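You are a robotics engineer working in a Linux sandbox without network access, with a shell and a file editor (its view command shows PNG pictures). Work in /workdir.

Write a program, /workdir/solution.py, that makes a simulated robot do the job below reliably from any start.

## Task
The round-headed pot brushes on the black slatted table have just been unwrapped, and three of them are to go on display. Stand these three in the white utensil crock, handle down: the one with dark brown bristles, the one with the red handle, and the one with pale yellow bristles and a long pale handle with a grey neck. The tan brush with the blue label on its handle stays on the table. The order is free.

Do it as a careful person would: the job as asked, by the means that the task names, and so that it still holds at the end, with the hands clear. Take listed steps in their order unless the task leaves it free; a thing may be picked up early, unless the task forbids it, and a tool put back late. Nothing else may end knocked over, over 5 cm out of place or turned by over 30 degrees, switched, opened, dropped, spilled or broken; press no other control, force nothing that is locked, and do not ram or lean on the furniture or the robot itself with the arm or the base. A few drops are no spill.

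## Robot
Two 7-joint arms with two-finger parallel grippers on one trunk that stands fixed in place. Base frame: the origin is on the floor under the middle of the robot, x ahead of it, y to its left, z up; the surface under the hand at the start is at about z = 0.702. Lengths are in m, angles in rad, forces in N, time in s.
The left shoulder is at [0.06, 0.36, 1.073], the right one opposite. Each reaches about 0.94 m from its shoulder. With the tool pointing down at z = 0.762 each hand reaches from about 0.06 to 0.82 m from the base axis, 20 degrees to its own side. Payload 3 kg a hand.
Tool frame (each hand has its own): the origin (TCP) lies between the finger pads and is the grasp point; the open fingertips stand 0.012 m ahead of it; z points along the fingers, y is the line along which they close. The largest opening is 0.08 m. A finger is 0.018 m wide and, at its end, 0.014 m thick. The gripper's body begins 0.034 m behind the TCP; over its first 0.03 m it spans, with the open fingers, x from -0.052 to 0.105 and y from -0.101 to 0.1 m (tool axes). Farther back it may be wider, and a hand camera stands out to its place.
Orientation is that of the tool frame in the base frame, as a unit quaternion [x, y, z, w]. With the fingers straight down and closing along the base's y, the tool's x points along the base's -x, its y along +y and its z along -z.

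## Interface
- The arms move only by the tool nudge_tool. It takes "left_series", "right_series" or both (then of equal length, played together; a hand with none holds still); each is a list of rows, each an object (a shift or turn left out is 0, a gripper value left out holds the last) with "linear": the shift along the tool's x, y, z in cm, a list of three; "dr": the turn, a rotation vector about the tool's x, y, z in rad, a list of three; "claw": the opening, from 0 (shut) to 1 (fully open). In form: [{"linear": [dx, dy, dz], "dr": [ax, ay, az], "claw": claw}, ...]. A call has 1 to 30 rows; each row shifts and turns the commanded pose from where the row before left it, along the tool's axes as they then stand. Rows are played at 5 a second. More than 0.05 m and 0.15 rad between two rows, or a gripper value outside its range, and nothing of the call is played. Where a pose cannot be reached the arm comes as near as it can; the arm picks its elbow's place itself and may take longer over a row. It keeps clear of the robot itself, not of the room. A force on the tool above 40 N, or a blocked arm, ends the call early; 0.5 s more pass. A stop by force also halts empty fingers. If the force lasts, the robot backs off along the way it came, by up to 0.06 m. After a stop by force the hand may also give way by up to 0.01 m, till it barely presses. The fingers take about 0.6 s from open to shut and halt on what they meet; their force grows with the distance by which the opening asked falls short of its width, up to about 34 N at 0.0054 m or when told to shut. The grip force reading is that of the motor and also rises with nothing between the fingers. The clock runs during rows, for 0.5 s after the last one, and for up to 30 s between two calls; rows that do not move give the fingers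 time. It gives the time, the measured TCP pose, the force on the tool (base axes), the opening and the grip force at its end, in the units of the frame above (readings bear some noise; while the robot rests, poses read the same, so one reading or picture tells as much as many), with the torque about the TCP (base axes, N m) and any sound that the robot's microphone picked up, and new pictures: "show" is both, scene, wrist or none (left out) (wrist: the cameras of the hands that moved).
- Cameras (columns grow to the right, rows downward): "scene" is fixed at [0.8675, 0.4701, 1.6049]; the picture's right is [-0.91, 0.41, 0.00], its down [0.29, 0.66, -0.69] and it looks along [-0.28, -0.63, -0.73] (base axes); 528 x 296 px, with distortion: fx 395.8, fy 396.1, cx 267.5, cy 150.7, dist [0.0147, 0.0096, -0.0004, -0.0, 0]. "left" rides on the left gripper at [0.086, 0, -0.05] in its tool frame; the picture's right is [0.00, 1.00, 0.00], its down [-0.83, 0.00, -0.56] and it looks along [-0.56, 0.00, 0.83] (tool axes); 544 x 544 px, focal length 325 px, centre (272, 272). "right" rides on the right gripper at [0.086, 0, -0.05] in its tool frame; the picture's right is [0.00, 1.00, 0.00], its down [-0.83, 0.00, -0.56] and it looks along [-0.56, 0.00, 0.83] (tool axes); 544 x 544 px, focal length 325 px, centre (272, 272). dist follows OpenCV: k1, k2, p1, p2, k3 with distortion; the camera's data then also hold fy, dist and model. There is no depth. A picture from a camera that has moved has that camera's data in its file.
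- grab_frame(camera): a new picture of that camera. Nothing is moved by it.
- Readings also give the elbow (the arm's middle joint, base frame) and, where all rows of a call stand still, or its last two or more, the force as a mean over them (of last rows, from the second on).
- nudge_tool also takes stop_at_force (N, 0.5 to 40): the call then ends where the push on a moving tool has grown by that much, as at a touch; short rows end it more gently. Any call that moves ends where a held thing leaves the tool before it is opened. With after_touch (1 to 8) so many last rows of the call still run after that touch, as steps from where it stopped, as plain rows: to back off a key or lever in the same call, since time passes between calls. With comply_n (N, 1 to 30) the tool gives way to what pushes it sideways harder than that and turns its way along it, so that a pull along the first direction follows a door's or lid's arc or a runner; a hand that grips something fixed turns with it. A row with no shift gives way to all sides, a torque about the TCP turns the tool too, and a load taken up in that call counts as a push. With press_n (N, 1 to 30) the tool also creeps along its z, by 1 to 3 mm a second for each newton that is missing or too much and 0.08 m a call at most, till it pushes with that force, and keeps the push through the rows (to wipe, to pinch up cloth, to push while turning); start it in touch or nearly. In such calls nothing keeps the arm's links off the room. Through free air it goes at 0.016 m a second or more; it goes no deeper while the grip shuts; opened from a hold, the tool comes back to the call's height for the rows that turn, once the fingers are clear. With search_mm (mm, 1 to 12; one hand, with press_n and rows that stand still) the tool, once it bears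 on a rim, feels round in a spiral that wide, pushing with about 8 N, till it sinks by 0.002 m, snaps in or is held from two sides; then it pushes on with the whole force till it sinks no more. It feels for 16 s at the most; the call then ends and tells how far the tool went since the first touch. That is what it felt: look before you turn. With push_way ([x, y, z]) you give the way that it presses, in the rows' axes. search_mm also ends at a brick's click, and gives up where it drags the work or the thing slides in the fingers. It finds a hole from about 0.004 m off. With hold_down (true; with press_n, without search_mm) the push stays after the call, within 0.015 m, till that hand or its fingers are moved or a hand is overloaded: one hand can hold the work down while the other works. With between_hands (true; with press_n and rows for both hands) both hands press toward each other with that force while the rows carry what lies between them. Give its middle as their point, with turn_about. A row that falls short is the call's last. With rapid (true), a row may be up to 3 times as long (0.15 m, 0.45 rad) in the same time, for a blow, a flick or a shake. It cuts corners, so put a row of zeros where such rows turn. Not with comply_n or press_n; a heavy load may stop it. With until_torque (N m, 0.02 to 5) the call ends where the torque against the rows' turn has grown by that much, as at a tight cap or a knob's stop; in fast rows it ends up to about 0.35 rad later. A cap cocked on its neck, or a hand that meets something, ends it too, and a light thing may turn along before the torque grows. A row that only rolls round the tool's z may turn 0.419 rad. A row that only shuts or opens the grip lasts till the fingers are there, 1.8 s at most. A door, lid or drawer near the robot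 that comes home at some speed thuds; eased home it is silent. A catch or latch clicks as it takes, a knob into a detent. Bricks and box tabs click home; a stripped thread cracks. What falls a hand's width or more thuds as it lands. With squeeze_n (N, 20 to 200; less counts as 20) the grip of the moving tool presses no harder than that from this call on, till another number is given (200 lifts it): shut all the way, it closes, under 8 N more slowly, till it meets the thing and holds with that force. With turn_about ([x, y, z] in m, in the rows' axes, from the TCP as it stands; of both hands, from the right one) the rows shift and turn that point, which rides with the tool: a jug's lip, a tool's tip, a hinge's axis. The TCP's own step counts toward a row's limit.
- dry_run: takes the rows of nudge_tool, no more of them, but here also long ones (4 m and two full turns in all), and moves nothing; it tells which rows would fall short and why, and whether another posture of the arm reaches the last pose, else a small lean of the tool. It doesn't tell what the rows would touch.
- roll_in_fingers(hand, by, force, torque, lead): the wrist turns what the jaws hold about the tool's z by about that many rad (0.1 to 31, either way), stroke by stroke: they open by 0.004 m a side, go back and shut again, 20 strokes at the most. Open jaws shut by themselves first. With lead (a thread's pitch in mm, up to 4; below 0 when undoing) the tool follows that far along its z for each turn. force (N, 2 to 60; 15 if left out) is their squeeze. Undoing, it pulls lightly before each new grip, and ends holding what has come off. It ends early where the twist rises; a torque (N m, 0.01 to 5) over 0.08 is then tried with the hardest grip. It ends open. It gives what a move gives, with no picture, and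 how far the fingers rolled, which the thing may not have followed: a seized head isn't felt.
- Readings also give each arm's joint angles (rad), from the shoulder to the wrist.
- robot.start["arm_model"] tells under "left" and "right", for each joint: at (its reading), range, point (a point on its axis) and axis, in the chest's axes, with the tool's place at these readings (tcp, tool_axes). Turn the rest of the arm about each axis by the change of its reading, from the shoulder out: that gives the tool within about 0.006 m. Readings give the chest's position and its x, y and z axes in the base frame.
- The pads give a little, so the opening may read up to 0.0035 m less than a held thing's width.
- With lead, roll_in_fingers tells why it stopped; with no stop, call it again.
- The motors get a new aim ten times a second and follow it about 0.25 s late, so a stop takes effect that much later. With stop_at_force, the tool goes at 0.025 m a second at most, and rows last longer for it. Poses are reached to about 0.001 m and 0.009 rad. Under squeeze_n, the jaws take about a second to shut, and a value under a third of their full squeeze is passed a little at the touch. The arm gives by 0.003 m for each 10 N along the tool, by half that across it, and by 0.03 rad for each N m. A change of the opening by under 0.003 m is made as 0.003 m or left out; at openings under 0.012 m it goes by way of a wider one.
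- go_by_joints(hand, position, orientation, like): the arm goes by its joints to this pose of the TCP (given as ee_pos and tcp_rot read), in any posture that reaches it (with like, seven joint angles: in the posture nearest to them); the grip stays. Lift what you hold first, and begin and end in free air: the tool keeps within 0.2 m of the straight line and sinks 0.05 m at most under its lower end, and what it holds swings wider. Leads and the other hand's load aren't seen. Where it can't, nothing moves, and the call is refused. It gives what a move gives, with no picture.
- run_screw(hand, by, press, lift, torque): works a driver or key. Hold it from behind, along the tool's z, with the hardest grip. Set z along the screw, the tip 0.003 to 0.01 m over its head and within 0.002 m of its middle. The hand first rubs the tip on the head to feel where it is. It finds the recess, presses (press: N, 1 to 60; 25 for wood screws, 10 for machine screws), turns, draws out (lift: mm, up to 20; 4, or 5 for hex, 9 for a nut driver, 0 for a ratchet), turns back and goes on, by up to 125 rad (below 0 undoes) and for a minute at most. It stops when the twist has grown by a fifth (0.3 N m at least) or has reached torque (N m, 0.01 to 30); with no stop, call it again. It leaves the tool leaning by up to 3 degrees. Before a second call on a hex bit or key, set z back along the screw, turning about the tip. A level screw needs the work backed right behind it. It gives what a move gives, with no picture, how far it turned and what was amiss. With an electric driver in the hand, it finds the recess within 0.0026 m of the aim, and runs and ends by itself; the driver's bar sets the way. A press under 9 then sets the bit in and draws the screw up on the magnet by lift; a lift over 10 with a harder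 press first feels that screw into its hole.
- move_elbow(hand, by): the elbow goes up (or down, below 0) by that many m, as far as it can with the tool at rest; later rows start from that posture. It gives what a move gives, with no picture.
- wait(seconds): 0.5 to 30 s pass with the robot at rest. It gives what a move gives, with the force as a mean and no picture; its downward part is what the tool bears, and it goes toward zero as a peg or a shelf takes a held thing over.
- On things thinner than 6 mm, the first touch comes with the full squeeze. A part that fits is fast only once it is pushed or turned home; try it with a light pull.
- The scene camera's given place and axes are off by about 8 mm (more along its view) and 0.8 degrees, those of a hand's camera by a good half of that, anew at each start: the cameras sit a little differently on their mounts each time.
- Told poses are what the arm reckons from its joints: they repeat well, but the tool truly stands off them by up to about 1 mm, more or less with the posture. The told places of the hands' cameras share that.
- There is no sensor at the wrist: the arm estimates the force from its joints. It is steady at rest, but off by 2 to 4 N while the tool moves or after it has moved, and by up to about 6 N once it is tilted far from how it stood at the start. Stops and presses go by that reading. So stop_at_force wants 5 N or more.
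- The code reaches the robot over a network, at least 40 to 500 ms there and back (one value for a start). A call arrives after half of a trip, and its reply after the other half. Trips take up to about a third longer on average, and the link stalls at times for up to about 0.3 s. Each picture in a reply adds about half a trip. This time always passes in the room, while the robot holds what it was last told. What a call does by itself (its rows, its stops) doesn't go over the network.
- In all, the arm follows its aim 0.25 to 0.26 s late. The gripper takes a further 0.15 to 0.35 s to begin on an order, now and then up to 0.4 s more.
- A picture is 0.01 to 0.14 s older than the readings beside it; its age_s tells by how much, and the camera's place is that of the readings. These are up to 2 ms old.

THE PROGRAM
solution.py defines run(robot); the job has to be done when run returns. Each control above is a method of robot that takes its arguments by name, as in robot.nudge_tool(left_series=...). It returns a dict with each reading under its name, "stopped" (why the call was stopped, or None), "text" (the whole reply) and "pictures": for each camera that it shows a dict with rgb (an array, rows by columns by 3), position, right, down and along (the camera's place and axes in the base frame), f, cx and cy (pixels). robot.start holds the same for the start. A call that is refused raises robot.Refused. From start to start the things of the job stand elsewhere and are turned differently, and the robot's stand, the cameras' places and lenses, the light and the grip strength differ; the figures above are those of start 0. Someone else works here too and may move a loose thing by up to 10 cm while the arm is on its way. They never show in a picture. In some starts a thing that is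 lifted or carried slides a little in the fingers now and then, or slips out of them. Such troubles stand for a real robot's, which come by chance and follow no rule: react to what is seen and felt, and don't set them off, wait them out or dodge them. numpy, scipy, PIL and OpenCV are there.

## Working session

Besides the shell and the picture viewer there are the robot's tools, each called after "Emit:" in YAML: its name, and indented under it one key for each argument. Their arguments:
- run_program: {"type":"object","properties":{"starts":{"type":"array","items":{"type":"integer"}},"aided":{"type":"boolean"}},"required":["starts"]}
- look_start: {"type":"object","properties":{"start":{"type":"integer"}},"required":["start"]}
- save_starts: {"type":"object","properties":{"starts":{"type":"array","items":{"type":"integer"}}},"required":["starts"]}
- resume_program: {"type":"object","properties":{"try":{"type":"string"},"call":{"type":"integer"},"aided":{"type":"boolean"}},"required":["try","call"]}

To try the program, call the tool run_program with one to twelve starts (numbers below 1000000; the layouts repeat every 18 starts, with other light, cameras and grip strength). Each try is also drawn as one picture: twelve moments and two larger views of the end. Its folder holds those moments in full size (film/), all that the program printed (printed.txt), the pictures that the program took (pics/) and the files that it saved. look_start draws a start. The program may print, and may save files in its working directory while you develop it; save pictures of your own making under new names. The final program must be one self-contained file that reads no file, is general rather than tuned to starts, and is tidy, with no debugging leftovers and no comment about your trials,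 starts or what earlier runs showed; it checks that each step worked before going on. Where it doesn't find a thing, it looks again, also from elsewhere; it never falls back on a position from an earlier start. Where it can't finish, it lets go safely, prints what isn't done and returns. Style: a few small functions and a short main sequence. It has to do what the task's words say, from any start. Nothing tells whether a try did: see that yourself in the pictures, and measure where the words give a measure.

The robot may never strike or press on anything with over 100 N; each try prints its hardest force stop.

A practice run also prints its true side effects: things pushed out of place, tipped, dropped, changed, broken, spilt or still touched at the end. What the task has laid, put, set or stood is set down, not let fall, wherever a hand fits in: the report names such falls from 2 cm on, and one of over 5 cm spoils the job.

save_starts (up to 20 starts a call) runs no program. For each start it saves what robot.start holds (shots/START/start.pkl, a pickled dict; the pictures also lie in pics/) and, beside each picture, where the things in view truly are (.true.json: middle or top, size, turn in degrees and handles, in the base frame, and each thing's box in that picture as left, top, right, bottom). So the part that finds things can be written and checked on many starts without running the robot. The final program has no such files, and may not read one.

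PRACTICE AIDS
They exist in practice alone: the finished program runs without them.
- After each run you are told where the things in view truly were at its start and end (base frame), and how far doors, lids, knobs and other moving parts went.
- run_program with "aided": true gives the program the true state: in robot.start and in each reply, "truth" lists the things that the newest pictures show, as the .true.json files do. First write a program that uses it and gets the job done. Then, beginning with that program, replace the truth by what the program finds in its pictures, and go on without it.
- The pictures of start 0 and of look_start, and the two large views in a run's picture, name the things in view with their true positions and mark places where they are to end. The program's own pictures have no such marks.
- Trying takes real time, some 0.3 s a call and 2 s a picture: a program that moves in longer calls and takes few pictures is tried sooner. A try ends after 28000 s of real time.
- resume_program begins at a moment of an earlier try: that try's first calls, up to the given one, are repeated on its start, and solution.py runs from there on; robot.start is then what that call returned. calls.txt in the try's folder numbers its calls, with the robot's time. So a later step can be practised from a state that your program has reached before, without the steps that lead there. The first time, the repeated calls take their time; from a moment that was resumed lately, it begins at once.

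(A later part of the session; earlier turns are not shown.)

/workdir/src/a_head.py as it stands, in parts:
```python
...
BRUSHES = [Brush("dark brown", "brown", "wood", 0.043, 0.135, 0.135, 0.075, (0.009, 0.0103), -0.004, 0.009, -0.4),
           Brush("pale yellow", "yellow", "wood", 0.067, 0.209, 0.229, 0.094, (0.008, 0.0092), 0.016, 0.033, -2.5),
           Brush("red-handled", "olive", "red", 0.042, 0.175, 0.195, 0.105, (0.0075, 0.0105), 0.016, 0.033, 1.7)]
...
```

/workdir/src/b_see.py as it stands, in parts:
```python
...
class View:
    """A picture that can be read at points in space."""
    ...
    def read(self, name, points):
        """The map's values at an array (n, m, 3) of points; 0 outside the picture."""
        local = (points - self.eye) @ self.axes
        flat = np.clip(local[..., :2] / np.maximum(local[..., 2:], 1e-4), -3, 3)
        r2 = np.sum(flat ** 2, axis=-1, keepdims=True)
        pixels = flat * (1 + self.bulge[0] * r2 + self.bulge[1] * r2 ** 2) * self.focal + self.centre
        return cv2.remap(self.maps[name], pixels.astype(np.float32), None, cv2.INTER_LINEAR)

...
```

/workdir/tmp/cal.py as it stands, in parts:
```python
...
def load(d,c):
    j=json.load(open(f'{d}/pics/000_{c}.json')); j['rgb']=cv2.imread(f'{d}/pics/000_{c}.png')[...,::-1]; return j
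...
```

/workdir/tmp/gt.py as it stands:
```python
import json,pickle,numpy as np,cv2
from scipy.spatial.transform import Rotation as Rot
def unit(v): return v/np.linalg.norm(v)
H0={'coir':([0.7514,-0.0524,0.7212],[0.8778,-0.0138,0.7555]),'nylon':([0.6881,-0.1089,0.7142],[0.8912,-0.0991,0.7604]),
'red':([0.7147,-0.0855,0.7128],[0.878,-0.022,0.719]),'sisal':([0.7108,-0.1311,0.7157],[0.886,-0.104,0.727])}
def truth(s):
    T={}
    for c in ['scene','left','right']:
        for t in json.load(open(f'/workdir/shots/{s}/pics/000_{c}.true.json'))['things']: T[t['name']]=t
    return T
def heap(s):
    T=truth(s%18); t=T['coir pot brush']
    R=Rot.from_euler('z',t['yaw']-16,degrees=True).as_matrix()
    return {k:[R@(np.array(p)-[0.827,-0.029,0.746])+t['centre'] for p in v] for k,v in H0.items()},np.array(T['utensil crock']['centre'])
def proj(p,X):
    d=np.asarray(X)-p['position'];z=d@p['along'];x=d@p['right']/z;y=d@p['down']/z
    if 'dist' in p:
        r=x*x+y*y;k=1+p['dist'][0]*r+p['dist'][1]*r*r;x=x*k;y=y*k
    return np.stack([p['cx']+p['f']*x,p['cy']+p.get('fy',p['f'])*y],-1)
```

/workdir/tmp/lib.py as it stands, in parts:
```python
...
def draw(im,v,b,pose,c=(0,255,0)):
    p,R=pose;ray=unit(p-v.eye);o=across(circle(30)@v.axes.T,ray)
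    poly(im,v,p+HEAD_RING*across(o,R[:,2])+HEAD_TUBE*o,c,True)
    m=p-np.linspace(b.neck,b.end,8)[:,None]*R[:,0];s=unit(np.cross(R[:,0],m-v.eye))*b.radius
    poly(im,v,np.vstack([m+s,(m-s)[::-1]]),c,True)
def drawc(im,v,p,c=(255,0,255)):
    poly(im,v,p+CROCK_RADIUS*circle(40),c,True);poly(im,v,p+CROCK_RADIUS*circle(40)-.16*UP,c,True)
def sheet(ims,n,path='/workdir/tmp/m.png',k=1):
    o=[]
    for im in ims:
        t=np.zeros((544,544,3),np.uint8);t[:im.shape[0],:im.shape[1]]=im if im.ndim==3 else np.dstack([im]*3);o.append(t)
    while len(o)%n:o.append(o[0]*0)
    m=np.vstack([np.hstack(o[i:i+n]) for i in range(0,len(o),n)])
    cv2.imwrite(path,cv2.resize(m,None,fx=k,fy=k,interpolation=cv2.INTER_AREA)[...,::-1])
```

```bash
cd /workdir && cut -c1-210 runs/005_start180/log.txt | head -215
```

```text
== survey
1 pic 0 scene
    crock q 0.50 [ 0.479 -0.063  0.862] ERR [  3. -12.]
    plan left [ 0.436 -0.063  1.12 ] z [ 0.  0. -1.] x [-1. -0. -0.] {'left': -0.1, 'right': -0.1}
2 go_by r t4 [ 0.33  -0.63   1.153] w 0.08 F [0.7, -1.2, -0.1] q [-0.81 -0.56  0.02  2.41  0.01  1.29 -0.01] like7 0.00  
3 go_by l t6 [ 0.435 -0.063  1.12 ] w 0.08 F [3.1, -0.1, -0.1] q [ 0.74  0.02  0.11  1.92 -0.    1.2   0.85] like7 0.84  
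4 pic 1 left
    crock q 0.58 [ 0.474 -0.05   0.862] ERR [-2.  1.]
== pick_up dark brown
5 pic 2 scene
    spot dark brown q 0.79 [ 0.875 -0.028  0.758] [0.936 0.252 0.245] [-0.243 -0.039  0.969] ERR head [  1 -12  -2] grip [  1 -11   2] tip [  1 -10   5]
    plan right [ 0.717 -0.083  1.12 ] z [ 0.  0. -1.] x [-0.924 -0.383 -0.   ] {'left': 1.47, 'right': -0.09}
6 go_by l t11 [0.33  0.63  1.153] w 0.08 F [0.1, 1.0, 0.3] q [-0.8  -0.56  0.02  2.4   0.01  1.3  -0.01] like7 0.00  
7 go_by r t15 [ 0.718 -0.084  1.121] w 0.08 F [1.6, -1.7, 0.6] q [ 0.38  0.54  0.02  1.18 -0.01  1.42  0.01] like7 0.01  
8 pic 3 right
    spot dark brown q 0.9 [ 0.867 -0.016  0.763] [0.909 0.261 0.325] [-0.3   -0.132  0.945] ERR head [-2  1  4] grip [-2  1  2] tip [-2  1  0]
    plan right [ 0.799 -0.036  0.741] z [ 0.312  0.09  -0.946] x [-0.909 -0.261 -0.325] {'left': 0.95, 'right': 0.01}
9 go_by r t18 [ 0.683 -0.132  0.926] w 0.08 F [0.1, -0.4, 0.9] q [-0.18  0.47  0.54  2.   -0.57  0.45  0.47] like7 0.10  
10 pic 4 right
11 go_by r t20 [ 0.65  -0.016  0.926] w 0.08 F [1.0, -0.9, 0.7] q [ 0.14  0.5   0.41  1.91 -0.56  0.5   0.65] like7 0.35  
12 pic 5 right
    fit dark brown q [0.9  0.9  0.95 0.9 ] [ 0.87  -0.016  0.759] [0.921 0.264 0.287] [-0.287 -0.04   0.957] ERR head [ 0  1 -1] grip [0 1 0] tip [0 1 0]
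13 nudge r t22 [ 0.65  -0.017  0.926] w 0.0357 F [1.3, -1.1, 0.2] q [ 0.14  0.5   0.41  1.91 -0.56  0.5   0.65]   
    plan right [ 0.801 -0.036  0.74 ] z [ 0.276  0.079 -0.958] x [-0.921 -0.264 -0.287] {'right': 0.06}
14 nudge r t24 [ 0.787 -0.038  0.788] w 0.0357 F [2.1, -1.3, 0.9] q [ 0.18  1.08  0.33  1.25 -0.54  0.6   0.43]   
15 pic 6 right
    fit dark brown q [0.72 0.99 0.95 0.88 0.86] [ 0.871 -0.016  0.759] [0.922 0.271 0.278] [-0.283 -0.019  0.959] ERR head [ 0  1 -1] grip [0 0 0] tip [0 0 1]
    plan right [ 0.801 -0.036  0.74 ] z [ 0.266  0.078 -0.961] x [-0.922 -0.271 -0.278] {'right': 0.08}
16 nudge r t27 [ 0.801 -0.036  0.738] w 0.0357 F [0.9, -1.9, 1.7] q [ 0.21  1.25  0.32  1.07 -0.53  0.61  0.38]   
17 nudge r t29 [ 0.801 -0.036  0.739] w 0.0192 F [1.1, -2.0, 2.1] q [ 0.21  1.25  0.31  1.07 -0.53  0.61  0.39]   
18 nudge r t31 [ 0.78  -0.042  0.815] w 0.0192 F [-0.1, -2.1, -1.6] q [ 0.16  1.    0.34  1.33 -0.51  0.61  0.41]   
19 nudge r t32 [ 0.75  -0.052  0.927] w 0.0192 F [-0.5, -2.7, -0.1] q [ 0.08  0.72  0.43  1.54 -0.47  0.69  0.41]   
== hand_over right
    plan right [ 0.45  -0.304  0.947] z [-0.063  0.709 -0.703] x [ 0.001 -0.704 -0.71 ] {'right': 0.96}
20 go_by r t38 [ 0.451 -0.304  0.947] w 0.0192 F [1.2, -3.6, -0.6] q [ 0.62 -0.16 -0.76  2.62  0.81  1.01 -2.29] like7 -2.22  
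21 nudge l t39 [0.33  0.63  1.153] w 0.08 F [0.8, 0.1, 1.2] q [-0.8  -0.56  0.02  2.4   0.01  1.3  -0.  ]   
22 go_by l t44 [ 0.371 -0.136  1.113] w 0.08 F [2.0, -1.1, 0.3] q [ 1.64 -0.16 -0.63  2.32  0.87  0.41  0.26] like7 0.41  
23 pic 7 left
24 nudge l t45 [ 0.452 -0.163  1.085] w 0.08 F [1.9, -2.2, 1.5] q [ 1.56  0.15 -0.71  2.05  1.14  0.64  0.03]   
25 pic 8 left
    fit dark brown q [0.99 0.05 0.5  0.52] [ 0.446 -0.241  1.006] [-0.013  0.745  0.667] [ 0.106 -0.662  0.742] ERR head [10  6 -1] grip [10  3 -3] tip [10  1 -5]
26 nudge l t50 [ 0.444 -0.226  1.02 ] w 0.08 F [2.0, -1.1, 2.1] q [ 1.54  0.4  -0.64  1.92  1.48  0.61 -0.05]   
27 nudge l t52 [ 0.445 -0.226  1.02 ] w 0.0319 F [1.4, 0.1, 2.4] q [ 1.54  0.4  -0.64  1.92  1.5   0.61 -0.06]   
28 nudge r t53 [ 0.451 -0.304  0.947] w 0.0601 F [0.4, -2.5, 1.6] q [ 0.62 -0.16 -0.76  2.62  0.81  1.02 -2.29]   
29 nudge r t55 [ 0.457 -0.382  1.025] w 0.0601 F [0.6, -2.3, 0.5] q [ 0.48 -0.29 -0.81  2.48  0.55  1.24 -2.16]   
30 go_by r t58 [ 0.33  -0.63   1.153] w 0.0601 F [0.5, -1.7, 0.1] q [-0.8  -0.56  0.01  2.4   0.01  1.3  -0.01] like7 0.00  
== lower_into_crock left
== survey
    plan left [ 0.487 -0.196  1.12 ] z [ 0.  0. -1.] x [-0.924 -0.383 -0.   ] {'left': 0.76}
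31 go_by l t62 [ 0.488 -0.196  1.12 ] w 0.0319 F [0.1, 0.3, -0.7] q [ 0.96  0.49 -0.06  1.26  0.03  1.4   1.29] like7 1.31  
32 pic 9 left
    crock q 0.60 [ 0.474 -0.05   0.862] ERR [-2.  1.]
    fit dark brown q [0.96 0.6  0.78] [ 0.485 -0.199  1.097] [-0.027  0.013  1.   ] [ 0.382 -0.924  0.022] ERR head [ 9  7 -2] grip [9 8 1] tip [9 9 4]
    plan left [ 0.482 -0.054  0.868] z [-0.086  0.069 -0.994] x [-0.765 -0.644  0.022] {'left': 0.14}
33 go_by l t64 [ 0.492 -0.067  1.058] w 0.0319 F [0.8, -2.3, -1.4] q [ 0.89  0.26 -0.13  1.74  0.04  1.25  1.45] like7 1.47  
34 pic 10 left
    crock q 0.38 [ 0.473 -0.051  0.862] ERR [-3. -0.]
35 nudge l t68 [ 0.489 -0.065  1.003] w 0.0319 F [2.0, -1.2, -1.4] q [ 0.89  0.3  -0.12  1.83  0.05  1.13  1.44]   
36 pic 11 left
    crock q 0.24 [ 0.473 -0.052  0.862] ERR [-3. -1.]
37 nudge l t73 [ 0.483 -0.058  0.893] w 0.0319 F [-1.4, -0.1, -1.3] q [ 0.91  0.42 -0.14  1.96  0.1   0.87  1.41]   
38 nudge l t75 [ 0.481 -0.057  0.878] w 0.0319 F [0.1, -1.1, 0.2] q [ 0.91  0.44 -0.14  1.97  0.1   0.84  1.41]  STOP stopped in row 7 (left hand): the force on the tool changed by as much as was asked; the c 
39 nudge l t77 [ 0.482 -0.056  0.878] w 0.045 F [1.7, -2.2, -0.7] q [ 0.91  0.44 -0.14  1.97  0.1   0.84  1.4 ]   
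40 nudge l t78 [ 0.481 -0.057  0.998] w 0.045 F [1.5, -0.8, -1.8] q [ 0.91  0.26 -0.14  1.9   0.06  1.09  1.44]   
== survey
    plan left [ 0.429 -0.052  1.12 ] z [ 0.  0. -1.] x [-1. -0. -0.] {'left': -0.1, 'right': -0.1}
41 go_by l t80 [ 0.429 -0.052  1.121] w 0.045 F [1.2, -0.6, 1.0] q [ 0.91 -0.02 -0.07  1.96  0.    1.2   0.84] like7 0.84  
42 pic 12 left
    crock q 0.66 [ 0.474 -0.05   0.862] ERR [-2.  1.]
    standing dark brown q 0.9 [ 0.483 -0.051  0.856] [0.106 0.025 0.994] [-0.598  0.8    0.044] ERR head [ 8 -4  3] grip [ 8 -7  1] tip [ 8 -8 -1]
== survey
    plan left [ 0.431 -0.05   1.12 ] z [ 0.  0. -1.] x [-1. -0. -0.] {'left': -0.1, 'right': -0.1}
43 go_by l t82 [ 0.431 -0.049  1.12 ] w 0.045 F [2.0, -1.9, 0.4] q [ 0.9  -0.02 -0.07  1.96  0.    1.2   0.84] like7 0.84  
44 pic 13 left
    crock q 0.63 [ 0.474 -0.05   0.862] ERR [-2.  1.]
    standing dark brown q 0.88 [ 0.485 -0.051  0.853] [0.122 0.036 0.992] [-0.713  0.699  0.062] ERR head [ 6 -3  2] grip [ 6 -7  0] tip [  5 -10  -1]
== pick_up pale yellow
45 pic 14 scene
    spot pale yellow q 0.66 [ 0.895 -0.11   0.762] [0.968 0.035 0.25 ] [-0.252  0.057  0.966] ERR head [  5 -12 -10] grip [  5 -11  -3] tip [ 5 -9  8]
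    plan right [ 0.709 -0.113  1.12 ] z [ 0.  0. -1.] x [-1. -0. -0.] {'left': 7.68, 'right': -0.1}
46 go_by l t87 [0.329 0.63  1.153] w 0.045 F [1.4, -1.8, -0.1] q [-0.8  -0.56  0.02  2.41  0.01  1.3  -0.01] like7 0.00  
47 go_by r t90 [ 0.709 -0.112  1.12 ] w 0.0601 F [0.3, -2.7, 0.8] q [ 0.37  0.46 -0.01  1.31  0.    1.38  0.37] like7 0.36  
48 pic 15 right
    spot pale yellow q 0.86 [ 0.883 -0.095  0.765] [0.975 0.061 0.214] [-0.219  0.087  0.972] ERR head [-5  3 -4] grip [-6  1  7] tip [-7 -2 22]
    plan right [ 0.791 -0.101  0.746] z [ 0.214  0.013 -0.977] x [-0.975 -0.061 -0.214] {'left': 2.55, 'right': 0.0}
49 go_by r t93 [ 0.679 -0.168  0.947] w 0.0601 F [1.2, -1.3, 1.0] q [-0.05  0.38  0.37  1.98 -0.32  0.61  0.46] like7 0.29  
50 pic 16 right
51 go_by r t94 [ 0.672 -0.048  0.946] w 0.0601 F [0.0, -1.8, 0.3] q [ 0.21  0.48  0.3   1.81 -0.35  0.7   0.65] like7 0.49  
52 pic 17 right
    fit pale yellow q [0.8  1.   0.82 0.9 ] [ 0.885 -0.095  0.762] [0.967 0.057 0.248] [-0.254  0.163  0.953] ERR head [-4  3 -7] grip [-4  1  1] tip [-5 -1 11]
53 nudge r t97 [ 0.672 -0.048  0.946] w 0.0363 F [0.6, -0.7, 0.7] q [ 0.21  0.48  0.3   1.81 -0.35  0.69  0.65]   
    plan right [ 0.794 -0.101  0.74 ] z [ 0.248  0.015 -0.969] x [-0.967 -0.057 -0.248] {'right': 0.0}
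54 nudge r t98 [ 0.78  -0.102  0.788] w 0.0363 F [1.4, -1.3, 1.4] q [ 0.2   0.97  0.19  1.4  -0.4   0.57  0.55]   
55 pic 18 right
    fit pale yellow q [0.72 0.71 0.81 0.89 0.72] [ 0.885 -0.096  0.762] [0.967 0.053 0.251] [-0.256  0.168  0.952] ERR head [-4  2 -6] grip [-4  1  1] tip [-5 -1 11]
    plan right [ 0.794 -0.101  0.741] z [ 0.251  0.014 -0.968] x [-0.967 -0.053 -0.251] {'right': 0.0}
56 nudge r t102 [ 0.794 -0.102  0.742] w 0.0363 F [0.2, -2.0, 0.5] q [ 0.22  1.11  0.17  1.27 -0.4   0.55  0.54]   
57 nudge r t103 [ 0.794 -0.102  0.742] w 0.0155 F [0.2, -2.1, 0.6] q [ 0.22  1.11  0.17  1.27 -0.4   0.55  0.54]   
58 nudge r t105 [ 0.773 -0.102  0.817] w 0.0155 F [0.3, -1.2, -1.1] q [ 0.19  0.89  0.19  1.48 -0.39  0.57  0.55]   
59 nudge r t107 [ 0.734 -0.105  0.969] w 0.0155 F [-0.7, -1.8, -1.8] q [ 0.15  0.53  0.26  1.68 -0.31  0.73  0.52]   
== hand_over right
    plan right [ 0.501 -0.268  1.026] z [-0.179  0.698 -0.694] x [ 0.002 -0.705 -0.709] {'right': 0.97}
60 go_by r t111 [ 0.501 -0.268  1.026] w 0.0155 F [-0.7, -3.8, -0.3] q [ 0.63 -0.11 -0.69  2.36  0.74  1.25 -2.07] like7 -1.98  
61 nudge l t113 [0.33  0.63  1.153] w 0.08 F [1.1, -1.3, 0.7] q [-0.8  -0.56  0.02  2.4   0.01  1.3  -0.01]   
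62 go_by l t118 [ 0.42  -0.086  1.204] w 0.08 F [0.3, 0.5, 1.8] q [ 1.38 -0.28 -0.53  2.21  0.61  0.65  0.44] like7 0.46  
63 pic 19 left
64 nudge l t119 [ 0.5   -0.114  1.176] w 0.08 F [1.4, 0.1, -0.1] q [ 1.37  0.03 -0.65  1.96  0.88  0.79  0.19]   
65 pic 20 left
    fit pale yellow q [0.82 0.22 0.61 0.52] [ 0.494 -0.189  1.098] [-0.012  0.712  0.702] [-0.044 -0.702  0.711] ERR head [ 8  7 -1] grip [ 8  6 -1] tip [8 4 0]
66 nudge l t124 [ 0.493 -0.175  1.113] w 0.08 F [1.1, -0.2, 2.1] q [ 1.36  0.22 -0.57  1.9   1.09  0.7   0.06]   
67 nudge l t126 [ 0.493 -0.175  1.113] w 0.0322 F [0.9, -0.9, 2.7] q [ 1.36  0.22 -0.57  1.91  1.09  0.69  0.05]   
68 nudge r t128 [ 0.501 -0.268  1.026] w 0.0595 F [0.2, -3.9, 0.1] q [ 0.63 -0.1  -0.69  2.35  0.74  1.25 -2.08]   
69 nudge r t129 [ 0.521 -0.345  1.103] w 0.0595 F [0.4, -2.3, -0.3] q [ 0.54 -0.11 -0.76  2.14  0.63  1.51 -2.04]   
70 go_by r t133 [ 0.33  -0.63   1.153] w 0.0595 F [1.3, -2.3, -0.1] q [-0.8  -0.56  0.02  2.4   0.    1.3  -0.  ] like7 0.00  
== lower_into_crock left
== survey
    plan left [ 0.466 -0.205  1.176] z [ 0.  0. -1.] x [-0.924 -0.383 -0.   ] {'left': 0.8}
71 go_by l t136 [ 0.465 -0.205  1.176] w 0.0319 F [1.0, -0.7, -2.0] q [ 0.95  0.48 -0.    1.13  0.    1.52  1.34] like7 1.34  
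72 pic 21 left
    crock q 0.57 [ 0.474 -0.05   0.862] ERR [-2.  1.]
    standing dark brown q 0.95 [ 0.486 -0.055  0.851] [0.071 0.011 0.997] [-0.586  0.81   0.033] ERR head [ 4 -4 -2] grip [ 4 -3 -5] tip [ 4 -3 -8]
    fit pale yellow q [0.98 0.8  0.89] [ 0.463 -0.205  1.153] [-0.011 -0.003  1.   ] [ 0.372 -0.928  0.001] ERR head [6 7 0] grip [6 6 0] tip [6 5 0]
    plan left [ 0.448 -0.015  0.961] z [ 0.066 -0.095 -0.993] x [-0.763 -0.646  0.011] {'left': 1.4}
73 go_by l t139 [0.432 0.004 1.176] w 0.0319 F [0.9, -1.5, -1.6] q [ 0.74 -0.22  0.02  2.07  0.03  1.18  1.44] like7 1.46  
74 pic 22 left
    crock q 0.58 [ 0.474 -0.051  0.862] ERR [-2.  0.]
75 nudge l t144 [ 0.438 -0.004  1.095] w 0.0319 F [0.7, -1.7, 0.7] q [ 0.73 -0.15  0.03  2.21  0.03  0.97  1.45]   
76 pic 23 left
    crock q 0.55 [ 0.474 -0.051  0.862] ERR [-2.  0.]
77 nudge l t149 [ 0.446 -0.013  0.986] w 0.0319 F [-0.1, -0.3, -2.0] q [0.72 0.03 0.05 2.3  0.04 0.7  1.45]   
78 nudge l t152 [ 0.448 -0.015  0.967] w 0.0319 F [1.5, -0.6, -0.2] q [0.71 0.07 0.05 2.31 0.03 0.65 1.45]  STOP stopped in row 8 (left hand): the force on the tool changed by as much as was asked; the c 
79 nudge l t153 [ 0.448 -0.015  0.967] w 0.045 F [1.5, -1.1, -0.1] q [0.71 0.07 0.05 2.31 0.03 0.65 1.45]   
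80 nudge l t154 [ 0.447 -0.015  1.087] w 0.045 F [0.7, -0.6, 1.7] q [ 0.7  -0.1   0.06  2.17  0.04  0.96  1.44]   
== survey
    plan left [ 0.431 -0.051  1.12 ] z [ 0.  0. -1.] x [-1. -0. -0.] {'left': -0.1, 'right': -0.1}
81 go_by l t156 [ 0.431 -0.051  1.121] w 0.045 F [1.1, -0.3, 0.3] q [ 0.74 -0.02  0.1   1.96  0.    1.19  0.83] like7 0.84  
82 pic 24 left
    crock q 0.40 [ 0.475 -0.053  0.862] ERR [-1. -2.]
    standing dark brown q 0.88 [ 0.488 -0.07   0.853] [ 0.157 -0.15   0.976] [-0.771  0.599  0.216] ERR head [ 7 -3  4] grip [ 7 -3  4] tip [ 7 -3  5]
    standing pale yellow q 0.91 [0.446 0.005 0.942] [-0.088  0.298  0.951] [-0.583  0.758 -0.291] ERR head [ 7 -4  0] grip [ 6 -9 -9] tip [  5 -15 -22]
== survey
    plan left [ 0.432 -0.053  1.12 ] z [ 0.  0. -1.] x [-1. -0. -0.] {'left': -0.1, 'right': -0.1}
83 go_by l t158 [ 0.432 -0.053  1.12 ] w 0.045 F [1.6, -0.8, -0.5] q [ 0.74 -0.01  0.1   1.96  0.    1.19  0.83] like7 0.84  
84 pic 25 left
    crock q 0.39 [ 0.476 -0.054  0.862] ERR [-0. -3.]
    standing dark brown q 0.89 [ 0.487 -0.068  0.855] [ 0.127 -0.123  0.984] [-0.796  0.579  0.175] ERR head [ 9 -2  6] grip [ 9 -2  4] tip [ 9 -2  2]
    standing pale yellow q 0.9 [0.447 0.006 0.94 ] [-0.104  0.295  0.95 ] [-0.533  0.789 -0.304] ERR head [ 5 -3  0] grip [  4  -6 -10] tip [  4  -9 -24]
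== pick_up red-handled
85 pic 26 scene
    spot red-handled q 0.71 [ 0.881 -0.031  0.723] [0.945 0.326 0.025] [-0.034  0.021  0.999] ERR head [  1 -17   2] grip [  1 -17   5] tip [  1 -17   7]
    plan right [ 0.679 -0.065  1.12 ] z [ 0.  0. -1.] x [-1. -0. -0.] {'left': 0.25, 'right': -0.1}
86 go_by l t164 [0.329 0.63  1.153] w 0.045 F [-0.1, -0.7, 0.7] q [-0.81 -0.56  0.02  2.4   0.01  1.3  -0.01] like7 0.00  
87 go_by r t166 [ 0.679 -0.064  1.12 ] w 0.0595 F [0.0, -0.7, -0.1] q [ 0.52  0.43 -0.09  1.35  0.04  1.36  0.42] like7 0.44  
88 pic 27 right
    spot red-handled q 0.76 [ 0.867 -0.008  0.73 ] [0.932 0.358 0.058] [-0.127  0.174  0.977] ERR head [-4  6 12] grip [-5  3 11] tip [-5  0 10]
    plan right [ 0.769 -0.046  0.726] z [ 0.119  0.046 -0.992] x [-0.926 -0.356 -0.127] {'left': 1.75, 'right': 0.1}
89 go_by r t169 [ 0.7   -0.137  1.033] w 0.0595 F [0.8, 0.3, -0.4] q [ 0.39  0.36 -0.07  1.71  0.04  0.94 -0.06] like7 -0.03  
90 pic 28 right
91 go_by r t170 [ 0.657 -0.025  1.033] w 0.0595 F [0.7, -2.2, 0.3] q [ 0.53  0.38 -0.02  1.68 -0.02  0.96  0.16] like7 0.16  
92 pic 29 right
    fit red-handled q [0.8  0.83 0.78 0.82] [ 0.872 -0.009  0.724] [0.932 0.36  0.046] [-0.133  0.221  0.966] ERR head [-1  5  5] grip [-1  1  5] tip [-1 -2  5]
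93 nudge r t172 [ 0.657 -0.025  1.033] w 0.0357 F [1.5, -1.5, -0.6] q [ 0.53  0.38 -0.02  1.68 -0.01  0.95  0.15]   
    plan right [ 0.774 -0.047  0.721] z [ 0.108  0.042 -0.993] x [-0.927 -0.358 -0.115] {'right': 0.17}
94 nudge r t174 [ 0.769 -0.049  0.771] w 0.0357 F [0.9, -1.1, 1.9] q [ 0.42  1.07 -0.01  1.21  0.    0.75  0.04]   
95 pic 30 right
    fit red-handled q [0.78 0.93 0.79 0.79 0.85] [ 0.871 -0.011  0.724] [0.934 0.356 0.037] [-0.13   0.24   0.962] ERR head [-2  3  5] grip [-3  0  6] tip [-3 -4  7]
    plan right [ 0.773 -0.049  0.722] z [ 0.1    0.038 -0.994] x [-0.929 -0.354 -0.107] {'right': 0.16}
96 nudge r t178 [ 0.772 -0.05   0.722] w 0.0357 F [0.4, -0.1, 0.0] q [ 0.42  1.2  -0.01  1.09  0.    0.75  0.06]   
97 nudge r t179 [ 0.772 -0.05   0.722] w 0.018 F [0.6, 0.1, -0.3] q [ 0.42  1.2  -0.01  1.09  0.    0.74  0.06]   
98 nudge r t181 [ 0.765 -0.051  0.802] w 0.018 F [0.5, 0.0, 0.5] q [ 0.42  1.   -0.01  1.25 -0.    0.79  0.05]   
99 nudge r t183 [ 0.741 -0.062  1.041] w 0.018 F [0.7, -2.1, 1.1] q [ 0.41  0.59  0.    1.33 -0.    1.11  0.05]   
== hand_over right
    plan right [ 0.501 -0.376  1.086] z [-0.267  0.728 -0.632] x [-0.024 -0.66  -0.751] {'right': 0.95}
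100 go_by r t187 [ 0.501 -0.376  1.086] w 0.018 F [0.5, -1.2, 0.5] q [-0.17 -0.01 -0.16  2.11  0.65  1.67 -2.15] like7 -2.03  
101 nudge l t189 [0.33  0.63  1.153] w 0.08 F [1.5, -1.9, 0.7] q [-0.81 -0.56  0.02  2.4   0.01  1.3  -0.01]   
102 go_by l t194 [ 0.422 -0.185  1.274] w 0.08 F [2.2, -1.8, 3.4] q [ 1.26 -0.04 -0.36  1.83  0.65  0.79  0.56] like7 0.70  
103 pic 31 left
104 nudge l t195 [ 0.502 -0.213  1.246] w 0.08 F [-0.2, -2.5, 1.5] q [ 1.16  0.22 -0.38  1.57  0.79  0.89  0.45]   
105 pic 32 left
    fit red-handled q [0.84 0.24 0.74 0.54] [ 0.499 -0.291  1.162] [0.012 0.699 0.715] [ 0.278 -0.689  0.67 ] ERR head [ 4  2 -5] grip [ 4  2 -1] tip [4 2 3]
106 nudge l t200 [ 0.498 -0.276  1.177] w 0.08 F [2.4, -0.2, 1.6] q [ 1.17  0.41 -0.34  1.48  0.87  0.82  0.71]   
107 nudge l t202 [ 0.498 -0.276  1.177] w 0.0325 F [2.5, -0.4, 2.5] q [ 1.17  0.41 -0.34  1.48  0.87  0.82  0.7 ]   
108 nudge r t204 [ 0.501 -0.376  1.086] w 0.0601 F [-0.5, -3.5, 0.9] q [-0.17 -0.01 -0.16  2.11  0.64  1.67 -2.15]   
109 nudge r t205 [ 0.53  -0.457  1.156] w 0.0601 F [-0.4, -2.3, -0.1] q [-0.25  0.12 -0.23  1.77  0.61  1.93 -2.14]   
110 go_by r t209 [ 0.33  -0.63   1.153] w 0.0601 F [0.4, -0.2, -0.5] q [-0.82 -0.56  0.03  2.4   0.02  1.3  -0.01] like7 0.00  
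== lower_into_crock left
== survey
    plan left [0.616 0.038 1.236] z [-0. -0. -1.] x [ 0.  1. -0.] {'left': 1.07}
111 go_by_joints REFUSED [0.6155545237793536, 0.03824270273042272, 1.236] it found no way there; nothing moved
!! SETBACK in survey a move was refused (it found no way there; nothing moved)
!! SETBACK in lower_into_crock a move was refused (it found no way there; nothing moved)
== lower_into_crock left
== survey
    plan left [0.616 0.038 1.236] z [-0. -0. -1.] x [ 0.  1. -0.] {'left': 1.07}
112 go_by_joints REFUSED [0.6155545237793536, 0.03824270273042272, 1.236] it found no way there; nothing moved
!! SETBACK in survey a move was refused (it found no way there; nothing moved)
!! SETBACK in lower_into_crock a move was refused (it found no way there; nothing moved)
== lower_into_crock left
== survey
    plan left [0.616 0.038 1.236] z [-0. -0. -1.] x [ 0.  1. -0.] {'left': 1.07}
113 go_by_joints REFUSED [0.6155545237793536, 0.03824270273042272, 1.236] it found no way there; nothing moved
!! SETBACK in survey a move was refused (it found no way there; nothing moved)
!! SETBACK in lower_into_crock a move was refused (it found no way there; nothing moved)
== lower_into_crock left
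== survey
    plan left [0.616 0.038 1.236] z [-0. -0. -1.] x [ 0.  1. -0.] {'left': 1.07}
114 go_by_joints REFUSED [0.6155545237793536, 0.03824270273042272, 1.236] it found no way there; nothing moved
!! SETBACK in survey a move was refused (it found no way there; nothing moved)
!! SETBACK in lower_into_crock a move was refused (it found no way there; nothing moved)
== lower_into_crock left
== survey
    plan left [0.616 0.038 1.236] z [-0. -0. -1.] x [ 0.  1. -0.] {'left': 1.07}
115 go_by_joints REFUSED [0.6155545237793536, 0.03824270273042272, 1.236] it found no way there; nothing moved
!! SETBACK in survey a move was refused (it found no way there; nothing moved)
!! SETBACK in lower_into_crock a move was refused (it found no way there; nothing moved)
```

```bash
cd /workdir && grep -n -B4 -A1 "REFUSED" runs/005_start182/log.txt | cut -c1-200 | head -60; echo; grep -n -B8 "held up" runs/005_start182/log.txt | cut -c1-230 | head -24; echo ======; grep -n -B7 -A3 "SETBACK" runs/005_start181/log.txt | cut -c1-260; echo =====; sed -n 215,240p runs/005_start180/log.txt | cut -c1-220
```

```text
31-18 nudge l t31 [0.666 0.067 0.81 ] w 0.0194 F [0.6, 0.4, -2.5] q [ 0.62  0.76 -0.1   1.66 -0.59  0.82 -3.48]   
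32-19 nudge l t32 [0.636 0.014 0.926] w 0.0194 F [-0.2, 1.0, -2.2] q [ 0.7   0.57 -0.06  1.65 -0.53  1.05 -3.52]   
33-== hand_over left
34-    plan left [ 0.373 -0.152  0.953] z [ 0.172 -0.749 -0.64 ] x [-0.333  0.568 -0.753] {'left': 1.66}
35:20 go_by_joints REFUSED [0.37318042348263286, -0.15194438461588494, 0.9525048425787426] it found no way there; nothing moved
36-!! SETBACK in hand_over a move was refused (it found no way there; nothing moved)
--
71-41 nudge l t78 [0.681 0.089 0.813] w 0.0187 F [-0.9, 1.1, -3.6] q [ 0.15  0.75  0.3   1.7  -0.44  0.73 -3.1 ]   
72-42 nudge l t79 [0.672 0.082 0.937] w 0.0187 F [0.4, 0.9, -3.0] q [ 0.1   0.53  0.39  1.73 -0.35  0.91 -3.15]   
73-== hand_over left
74-    plan left [ 0.372 -0.152  0.95 ] z [ 0.732 -0.302 -0.611] x [-0.336  0.62  -0.709] {'left': 1.66}
75:43 go_by_joints REFUSED [0.37192507368707595, -0.15226078139921548, 0.9504551140596514] it found no way there; nothing moved
76-!! SETBACK in hand_over a move was refused (it found no way there; nothing moved)
--
162-93 go_by l t180 [0.64  0.098 1.12 ] w 0.0605 F [1.4, 1.6, -0.6] q [ 0.4   0.25  0.02  1.62 -0.01  1.28  0.43] like7 0.43  
163-94 pic 25 left
164-    spot pale yellow q 0.94 [0.738 0.183 0.768] [-0.007  0.969  0.246] [-0.132 -0.245  0.96 ] ERR head [-1  7  2] grip [-2  4  8] tip [-2  0 16]
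165-    plan left [0.739 0.096 0.748] z [-0.002  0.246 -0.969] x [ 0.007 -0.969 -0.246] {'left': 5.44, 'right': 19.75}
166:95 go_by_joints REFUSED [0.7995868118956656, -0.025070197416746917, 0.9435847108386807] it found no way there; nothing moved
167-!! SETBACK in pick_up a move was refused (it found no way there; nothing moved)
--
181-102 go_by l t198 [0.646 0.093 1.12 ] w 0.0734 F [0.7, 0.8, -1.2] q [ 0.46  0.27 -0.04  1.59  0.01  1.28  0.42] like7 0.43  
182-103 pic 27 left
183-    spot pale yellow q 0.93 [0.738 0.183 0.767] [-0.007  0.969  0.246] [-0.036 -0.246  0.969] ERR head [-1  7  0] grip [-2  5  7] tip [-2  1 15]
184-    plan left [0.739 0.097 0.747] z [-0.002  0.246 -0.969] x [ 0.007 -0.969 -0.246] {'left': 5.44, 'right': 19.42}
185:104 go_by_joints REFUSED [0.8000428711386259, -0.02492784543518134, 0.9430886321876685] it found no way there; nothing moved
186-!! SETBACK in pick_up a move was refused (it found no way there; nothing moved)
--
200-111 go_by l t216 [0.646 0.091 1.12 ] w 0.0799 F [0.4, 1.2, 0.0] q [ 0.47  0.27 -0.04  1.58  0.01  1.29  0.42] like7 0.43  
201-112 pic 29 left
202-    spot pale yellow q 0.92 [0.74  0.183 0.764] [0.001 0.974 0.228] [-0.152 -0.226  0.962] ERR head [-2  6 -2] grip [-3  3  6] tip [-3 -1 16]
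203-    plan left [0.74  0.096 0.745] z [ 0.     0.228 -0.974] x [-0.001 -0.974 -0.228] {'left': 4.96, 'right': 19.49}
204:113 go_by_joints REFUSED [0.7998306828990334, -0.02229476224302339, 0.9436559086708199] it found no way there; nothing moved
205-!! SETBACK in pick_up a move was refused (it found no way there; nothing moved)
--
314-172 go_by l t335 [0.647 0.091 1.12 ] w 0.049 F [1.0, 2.8, -0.5] q [ 0.47  0.28 -0.04  1.58  0.01  1.29  0.42] like7 0.43  
315-173 pic 47 left
316-    spot pale yellow q 0.88 [0.734 0.183 0.765] [-0.152  0.957  0.245] [-0.11  -0.263  0.959] ERR head [-2  8 -2] grip [-2  5  5] tip [-3  1 16]
317-    plan left [0.747 0.098 0.745] z [-0.038  0.242 -0.969] x [ 0.152 -0.957 -0.245] {'left': 10.39, 'right': 22.13}
318:174 go_by_joints REFUSED [0.8256538341845874, -0.013205221284831994, 0.9413254712084183] it found no way there; nothing moved
319-!! SETBACK in pick_up a move was refused (it found no way there; nothing moved)
--
333-181 go_by l t352 [0.654 0.093 1.12 ] w 0.0619 F [0.1, 1.3, -0.4] q [ 0.45  0.3  -0.03  1.55  0.01  1.3   0.42] like7 0.42  
334-182 pic 49 left
335-    spot pale yellow q 0.86 [0.741 0.188 0.751] [-0.109  0.982  0.156] [-0.144 -0.171  0.975] ERR head [  0   2 -18] grip [-1  2 -1] tip [-4  2 22]
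336-    plan left [0.751 0.101 0.739] z [-0.017  0.155 -0.988] x [ 0.109 -0.982 -0.156] {'left': 6.35, 'right': 22.5}
337:183 go_by_joints REFUSED [0.8216148134615693, 0.004372743894804826, 0.9452832630443346] it found no way there; nothing moved
338-!! SETBACK in pick_up a move was refused (it found no way there; nothing moved)
--
352-190 go_by l t370 [0.655 0.096 1.12 ] w 0.0749 F [-0.4, 1.2, -0.4] q [ 0.46  0.3  -0.04  1.54  0.02  1.3   0.41] like7 0.42  
353-191 pic 51 left
354-    spot pale yellow q 0.86 [0.742 0.187 0.749] [-0.121  0.976  0.18 ] [-0.152 -0.197  0.968] ERR head [ -2   2 -20] grip [-4  1 -5] tip [-5 -1 15]
355-    plan left [0.753 0.1   0.735] z [-0.022  0.179 -0.984] x [ 0.121 -0.976 -0.18 ] {'left': 7.32, 'right': 22.87}
356:192 go_by_joints REFUSED [0.8256272323138525, -0.0006522191355246842, 0.9389673765662228] it found no way there; nothing moved
357-!! SETBACK in pick_up a move was refused (it found no way there; nothing moved)

229-    fit red-handled q [0.82 0.97 0.87 0.9 ] [0.67  0.172 0.72 ] [-0.3    0.953  0.033] [-0.228 -0.105  0.968] ERR head [-2  4  1] grip [-2  1  2] tip [-2 -2  3]
230-127 nudge l t242 [ 0.603 -0.064  0.948] w 0.036 F [1.2, 0.5, -1.5] q [ 0.76  0.54 -0.03  1.65 -0.46  0.96 -3.4 ]   
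231-    plan left [0.701 0.072 0.718] z [ 0.272  0.264 -0.925] x [ 0.342 -0.926 -0.163] {'left': 6.77}
232-128 nudge l t244 [0.689 0.059 0.765] w 0.036 F [0.3, 0.7, -0.7] q [ 0.58  0.87 -0.11  1.62 -0.52  0.61 -3.44]   
233-129 pic 35 left
234-    fit red-handled q [0.85 0.99 0.88 0.89 0.92] [0.671 0.174 0.719] [-0.296  0.955  0.035] [-0.221 -0.104  0.97 ] ERR head [-1  4  0] grip [-1  1  1] tip [-1 -1  2]
235-    plan left [0.701 0.073 0.717] z [ 0.273  0.264 -0.925] x [ 0.337 -0.927 -0.165] {'left': 6.9}
236-130 nudge l t247 [0.698 0.07  0.726] w 0.036 F [-0.6, 0.3, 0.2] q [ 0.56  0.96 -0.11  1.56 -0.55  0.57 -3.44]  STOP stopped in row 2 (left hand): the force on the tool changed by as much as was asked; the c 
237:!! SETBACK in pick_up the hand was held up
--
260-    fit red-handled q [0.8  0.94 0.83 0.87] [0.669 0.173 0.72 ] [-0.308  0.951  0.03 ] [-0.125 -0.072  0.99 ] ERR head [-1  5  1] grip [-1  1  2] tip [-1 -2  4]
261-144 nudge l t278 [ 0.611 -0.084  0.948] w 0.036 F [1.0, -0.3, -0.1] q [ 0.8   0.68 -0.03  1.41 -0.44  1.19 -3.4 ]   
262-    plan left [0.708 0.05  0.718] z [ 0.271  0.263 -0.926] x [ 0.349 -0.923 -0.16 ] {'left': 7.35}
263-145 nudge l t280 [0.695 0.037 0.764] w 0.036 F [-0.5, -0.3, 0.8] q [ 0.6   0.91 -0.09  1.53 -0.51  0.67 -3.43]   
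264-146 pic 40 left
265-    fit red-handled q [0.87 0.98 0.85 0.87 0.92] [0.67  0.175 0.717] [-0.294  0.956  0.009] [-0.084 -0.035  0.996] ERR head [ 1  4 -3] grip [1 1 2] tip [ 1 -1  6]
266-    plan left [0.708 0.052 0.718] z [ 0.28   0.24  -0.929] x [ 0.336 -0.931 -0.14 ] {'left': 7.65}
267-147 nudge l t282 [0.706 0.049 0.726] w 0.036 F [-0.1, 1.5, -0.4] q [ 0.56  1.   -0.09  1.49 -0.53  0.6  -3.44]  STOP stopped in row 2 (left hand): the force on the tool changed by as much as was asked; the c 
268:!! SETBACK in pick_up the hand was held up
--
291-    fit red-handled q [0.79 0.89 0.83 0.84] [0.67  0.174 0.716] [-0.301  0.954  0.011] [-0.115 -0.047  0.992] ERR head [ 0  5 -4] grip [0 2 0] tip [ 0 -1  4]
292-161 nudge l t312 [ 0.619 -0.107  0.948] w 0.036 F [0.9, 0.4, -1.1] q [ 0.68  0.7   0.14  1.38 -0.54  1.14 -3.36]   
293-    plan left [0.711 0.039 0.716] z [ 0.278  0.244 -0.929] x [ 0.343 -0.929 -0.141] {'left': 9.31}
294-162 nudge l t314 [0.698 0.027 0.763] w 0.036 F [-0.1, 0.4, -0.1] q [ 0.48  0.93  0.06  1.5  -0.66  0.7  -3.36]   
======
107-64 nudge l t119 [ 0.61  -0.224  1.177] w 0.0799 F [0.8, -2.8, 1.1] q [ 1.15  0.48 -0.43  1.46  0.72  0.56  0.85]   
108-65 pic 20 left
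109-    fit pale yellow q [0.74 0.29 0.73 0.51] [ 0.639 -0.294  1.094] [-0.372  0.63   0.682] [ 0.258 -0.635  0.728] ERR head [ 7  6 -3] grip [ 7  4 -1] tip [7 1 1]
110-66 nudge l t124 [ 0.631 -0.28   1.109] w 0.0799 F [2.4, -3.0, 4.2] q [ 1.09  0.72 -0.36  1.25  0.75  0.47  0.8 ]   
111-67 nudge l t126 [ 0.631 -0.281  1.108] w 0.0324 F [0.0, -1.4, 3.7] q [ 1.09  0.72 -0.35  1.25  0.75  0.47  0.8 ]   
112-68 nudge r t128 [ 0.683 -0.359  1.026] w 0.0597 F [2.8, -0.6, -0.1] q [-0.55  0.76  0.57  1.23  0.2   1.8  -2.14]   
113-69 nudge r t129 [ 0.715 -0.399  1.076] w 0.0597 F [2.2, -0.4, -0.2] q [-0.4   1.08  0.58  0.5   0.12  2.18 -2.05]   
114:!! SETBACK in hand_over the hand was held up
115-== clear_hands
116-70 nudge r t130 [ 0.716 -0.398  1.076] w 0.0726 F [2.1, -0.4, 0.0] q [-0.4   1.08  0.58  0.5   0.12  2.18 -2.05]   
117-71 nudge r t131 [ 0.714 -0.399  1.077] w 0.0726 F [2.2, -0.2, -0.1] q [-0.41  1.06  0.58  0.52  0.12  2.18 -2.05]   
--
249-    plan left [ 0.364 -0.246  0.931] z [ 0.009 -0.14  -0.99 ] x [-0.872 -0.487  0.061] {'left': 2.9}
250-148 go_by l t291 [ 0.346 -0.216  1.24 ] w 0.0319 F [2.6, -1.2, -0.6] q [ 1.39  0.21 -0.35  1.42  0.13  1.4   1.56] like7 1.61  
251-149 pic 41 left
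252-    crock q 0.38 [ 0.381 -0.283  0.862] ERR [1. 1.]
253-150 nudge l t298 [ 0.357 -0.233  1.065] w 0.0319 F [0.5, -2.9, 0.3] q [ 1.36  0.3  -0.3   1.74  0.17  1.    1.51]   
254-151 pic 42 left
255-    crock q 0.15 [ 0.385 -0.283  0.862] ERR [5. 1.]
256:!! SETBACK in lower_into_crock the crock is no longer where it was
257-== lower_into_crock left
258-== survey
259-    plan left [ 0.241 -0.19   1.241] z [ 0.  0. -1.] x [-0.924 -0.383 -0.   ] {'left': 1.45}
--
266-    standing red-handled q 0.24 [ 0.339 -0.314  0.895] [-0.19  -0.182  0.965] [0.981 0.011 0.196] ERR head [-290  184   28] grip [-293  167   48] tip [-296  153   65]
267-    fit red-handled q [0.98 0.64 0.81] [ 0.236 -0.19   1.208] [-0.056 -0.032  0.998] [ 0.398 -0.917 -0.007] ERR head [ 8 11 -1] grip [ 8  6 -1] tip [ 7  2 -1]
268-    plan left [ 0.373 -0.243  0.937] z [-0.018 -0.135 -0.991] x [-0.946 -0.319  0.061] {'left': 4.19}
269-155 go_by l t304 [ 0.361 -0.21   1.247] w 0.0319 F [-0.7, 0.5, 0.2] q [ 1.08  0.22 -0.02  1.36  0.09  1.45  1.38] like7 1.40  
270-156 pic 44 left
271-    crock q 0.39 [ 0.382 -0.283  0.862] ERR [2. 1.]
272-157 nudge l t312 [ 0.367 -0.227  1.088] w 0.0 F [0.1, -1.8, 0.7] q [1.06 0.28 0.   1.69 0.09 1.07 1.36]  STOP stopped in row 5 (left hand): the held thing left the tool; the commanded pose is now the  
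273:!! SETBACK in lower_into_crock it slipped out of the fingers
274-== clear_hands
275-158 nudge l t313 [ 0.367 -0.227  1.088] w 0.0359 F [1.7, -2.0, 0.7] q [1.06 0.28 0.   1.69 0.09 1.07 1.36]   
276-159 nudge l t314 [ 0.369 -0.213  1.187] w 0.0359 F [0.5, -2.5, 0.0] q [1.04 0.22 0.01 1.52 0.08 1.3  1.37]   
=====
!! SETBACK in lower_into_crock a move was refused (it found no way there; nothing moved)
== clear_hands
== put_down left
    plan left [0.729 0.067 0.765] z [ 0.349 -0.916 -0.196] x [ 0.07  -0.183  0.981] {'left': 1.89}
116 go_by l t214 [0.729 0.066 1.069] w 0.0325 F [1.8, -1.6, 1.0] q [-0.69  0.8   1.23  1.84  1.24  0.42  0.94] like7 1.11  
117 nudge l t228 [0.729 0.066 0.746] w 0.0325 F [-0.5, 0.1, 1.3] q [-0.48  1.44  0.95  1.54  1.21  0.48  0.45]  STOP stopped in row 9 (left hand): the force on the tool changed by as much as was asked; the c 
118 nudge l t230 [0.73  0.066 0.745] w 0.0456 F [2.2, -0.6, 0.8] q [-0.48  1.43  0.95  1.54  1.21  0.48  0.46]   
119 nudge l t231 [0.694 0.157 0.764] w 0.0456 F [1.7, -0.4, 0.9] q [-0.71  1.29  0.92  1.8   1.2   0.55  0.43]   
120 nudge l t233 [0.695 0.157 1.063] w 0.0456 F [2.5, 0.3, 1.2] q [-0.98  0.7   1.29  2.03  1.28  0.58  0.89]   
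121 go_by l t236 [0.33  0.63  1.153] w 0.0456 F [2.9, -0.5, 0.2] q [-0.81 -0.56  0.02  2.4   0.01  1.3  -0.01] like7 0.00  
== survey
    plan left [ 0.432 -0.054  1.12 ] z [ 0.  0. -1.] x [-1. -0. -0.] {'left': -0.1, 'right': -0.1}
122 go_by l t240 [ 0.432 -0.054  1.12 ] w 0.0456 F [1.2, -1.3, 0.7] q [ 0.68 -0.    0.16  1.95 -0.    1.2   0.84] like7 0.84  
123 pic 33 left
    crock q 0.40 [ 0.476 -0.054  0.862] ERR [-0. -3.]
    standing dark brown q 0.89 [ 0.488 -0.067  0.856] [ 0.115 -0.106  0.988] [-0.775  0.612  0.156] ERR head [10 -1  6] grip [10 -2  3] tip [10 -2 -1]
    standing pale yellow q 0.86 [0.446 0.005 0.942] [-0.096  0.284  0.954] [-0.583  0.761 -0.285] ERR head [ 7 -4  0] grip [ 6 -8 -8] tip [  6 -12 -20]
== pick_up red-handled
    plan right [ 0.67  -0.049  1.12 ] z [ 0.  0. -1.] x [-1. -0. -0.] {'left': -0.06, 'right': -0.1}
124 go_by l t245 [0.33  0.63  1.153] w 0.0456 F [0.6, 0.0, 0.6] q [-0.81 -0.56  0.02  2.4   0.01  1.3  -0.01] like7 0.00  
125 go_by r t248 [ 0.671 -0.049  1.12 ] w 0.0601 F [1.4, -1.2, 1.6] q [ 0.52  0.42 -0.07  1.36  0.03  1.36  0.46] like7 0.47  
126 pic 34 right
    spot red-handled q 0.72 [0.743 0.044 0.737] [-0.329  0.944  0.011] [0.328 0.103 0.939] ERR head [ 76 -31 -76] grip [-28   5  23] tip [-117   36  108]
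    plan right [ 0.778 -0.055  0.738] z [ 0.079  0.039 -0.996] x [ 0.329 -0.944 -0.011] {'left': 11.53, 'right': 0.31}
127 go_by_joints REFUSED [0.840128239564519, -0.11063463393143731, 1.035432459918566] it found no way there; nothing moved
!! SETBACK in pick_up a move was refused (it found no way there; nothing moved)
```

```bash
cd /workdir && cp solution.py tmp/sol_v1.py && cat > solution.py <<'E'
import numpy as np
from scipy.spatial.transform import Rotation as Rot
def run(robot):
    s=robot.start
    p0,r0=s['left_ee_pos'],s['left_tcp_rot'];q0=s['left_joint angles']
    def R(h): 
        c,sn=np.cos(h),np.sin(h);x=-np.array([c,sn,0]);z=np.array([0,0,-1.]);return np.c_[x,np.cross(z,x),z]
    def t(tag,p,Rm,like=None):
        kw={} if like is None else {'like':like}
        try:
            o=robot.go_by_joints(hand='left',position=p,orientation=Rot.from_matrix(Rm).as_quat().tolist(),**kw)
            print(tag,'ok',np.round(o['left_joint angles'],2))
            try: robot.go_by_joints(hand='left',position=list(p0),orientation=list(r0),like=list(q0))
            except robot.Refused as e: print(' no way back')
        except robot.Refused as e: print(tag,e)
    p=[0.6155,0.0382,1.236]
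    A=Rot.from_quat(r0).as_matrix()
    o=robot.dry_run(left_series=[{'linear':(100*A.T@(np.array(p)-p0)).tolist(),'dr':Rot.from_matrix(A.T@R(-np.pi/2)).as_rotvec().tolist()}])
    print(o['text'][:400])
    t('like',p,R(-np.pi/2),[.525,.2,0,1.9,0,1.05,-1.05])
    t('exact',p,R(-np.pi/2),[.525,.4,0,1.15,0,1.6,-1.05])
    t('none',p,R(-np.pi/2))
    t('h-45',p,R(-np.pi/4),[.525,.2,0,1.9,0,1.05,-.26])
    t('h0',p,R(0),[.525,.2,0,1.9,0,1.05,.52])
    t('low',[0.6155,0.0382,1.15],R(-np.pi/2),[.525,.2,0,1.9,0,1.05,-1.05])
    t('near',[0.5,0.0382,1.236],R(-np.pi/2),[.525,.2,0,1.9,0,1.05,-1.05])
E
```

```text
(no output)
```

Emit:
resume_program:
  try: "005_start180"
  call: 110

```text
start 180: the program ran to its end; ended at 240 s after 13 calls; force stops 0; side effects: brush red is still touched; picture: runs/006_start180/film.png
truly, at the start (base frame, m): coir pot brush middle [0.827, -0.029, 0.746], turned 16.0 degrees; utensil crock middle [0.476, -0.051, 0.782], turned -22.0 degrees; nylon pot brush middle [0.798, -0.102, 0.739], turned 4.0 degrees; red-handled pot brush middle [0.806, -0.049, 0.716], turned 21.0 degrees
truly, at the end (base frame, m): coir pot brush middle [0.485, -0.062, 0.799], turned -43.0 degrees; utensil crock middle [0.476, -0.051, 0.782], turned -22.0 degrees; nylon pot brush middle [0.457, -0.013, 0.843], turned 110.0 degrees; red-handled pot brush middle [0.499, -0.347, 1.102], turned 89.0 degrees
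every row is in reach
like it found no way there; nothing moved
exact it found no way there; nothing moved
none ok [ 0.31  0.31  0.28  1.24 -0.08  1.6  -0.99]
 no way back
h-45 ok [ 0.55  0.3  -0.03  1.24  0.01  1.6  -0.27]
h0 ok [ 0.56  0.3  -0.05  1.25  0.02  1.6   0.52]
low ok [ 0.55  0.26 -0.03  1.52  0.01  1.36 -1.05]
near ok [ 0.74 -0.04 -0.1   1.7  -0.    1.49 -0.93]
```

```bash
cd /workdir && python3 - <<'E'
s=open('tmp/lib.py').read()
s=s.replace("*b.radius","*np.linspace(*b.radii,8)[:,None]")
s+='''
def loadrun(d):
    import glob
    d=glob.glob(f'/workdir/runs/*{d}')[-1] if '/' not in d else d
    P,F=pickle.load(open(d+'/log.pkl','rb'))
    for p in P: p['rgb']=cv2.imdecode(p['rgb'],1);p['position']=p.get('eye',p['position'])
    return P,F
BY={b.name:b for b in BRUSHES}
'''
open('tmp/lib.py','w').write(s)
E
cat > tmp/show.py <<'E'
from lib import *
P,F=loadrun(sys.argv[1]);ims=[]
for i in map(int,sys.argv[2:]):
    v=View(P[i]);im=P[i]['rgb'].copy();last={}
    for tag,n,vs,pose in F:
        if i in vs: last[(tag,n)]=pose
    for (tag,n),pose in last.items():
        drawc(im,v,pose) if tag=='crock' else draw(im,v,BY[n],pose)
    cv2.putText(im,str(i),(5,20),0,.7,(255,255,0),2);ims.append(im)
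sheet(ims,3 if len(ims)<7 else 4,k=1 if len(ims)<7 else .75)
E
python3 tmp/show.py 005_start180 7 8 9 20 21 29
```

```text
(no output)
```

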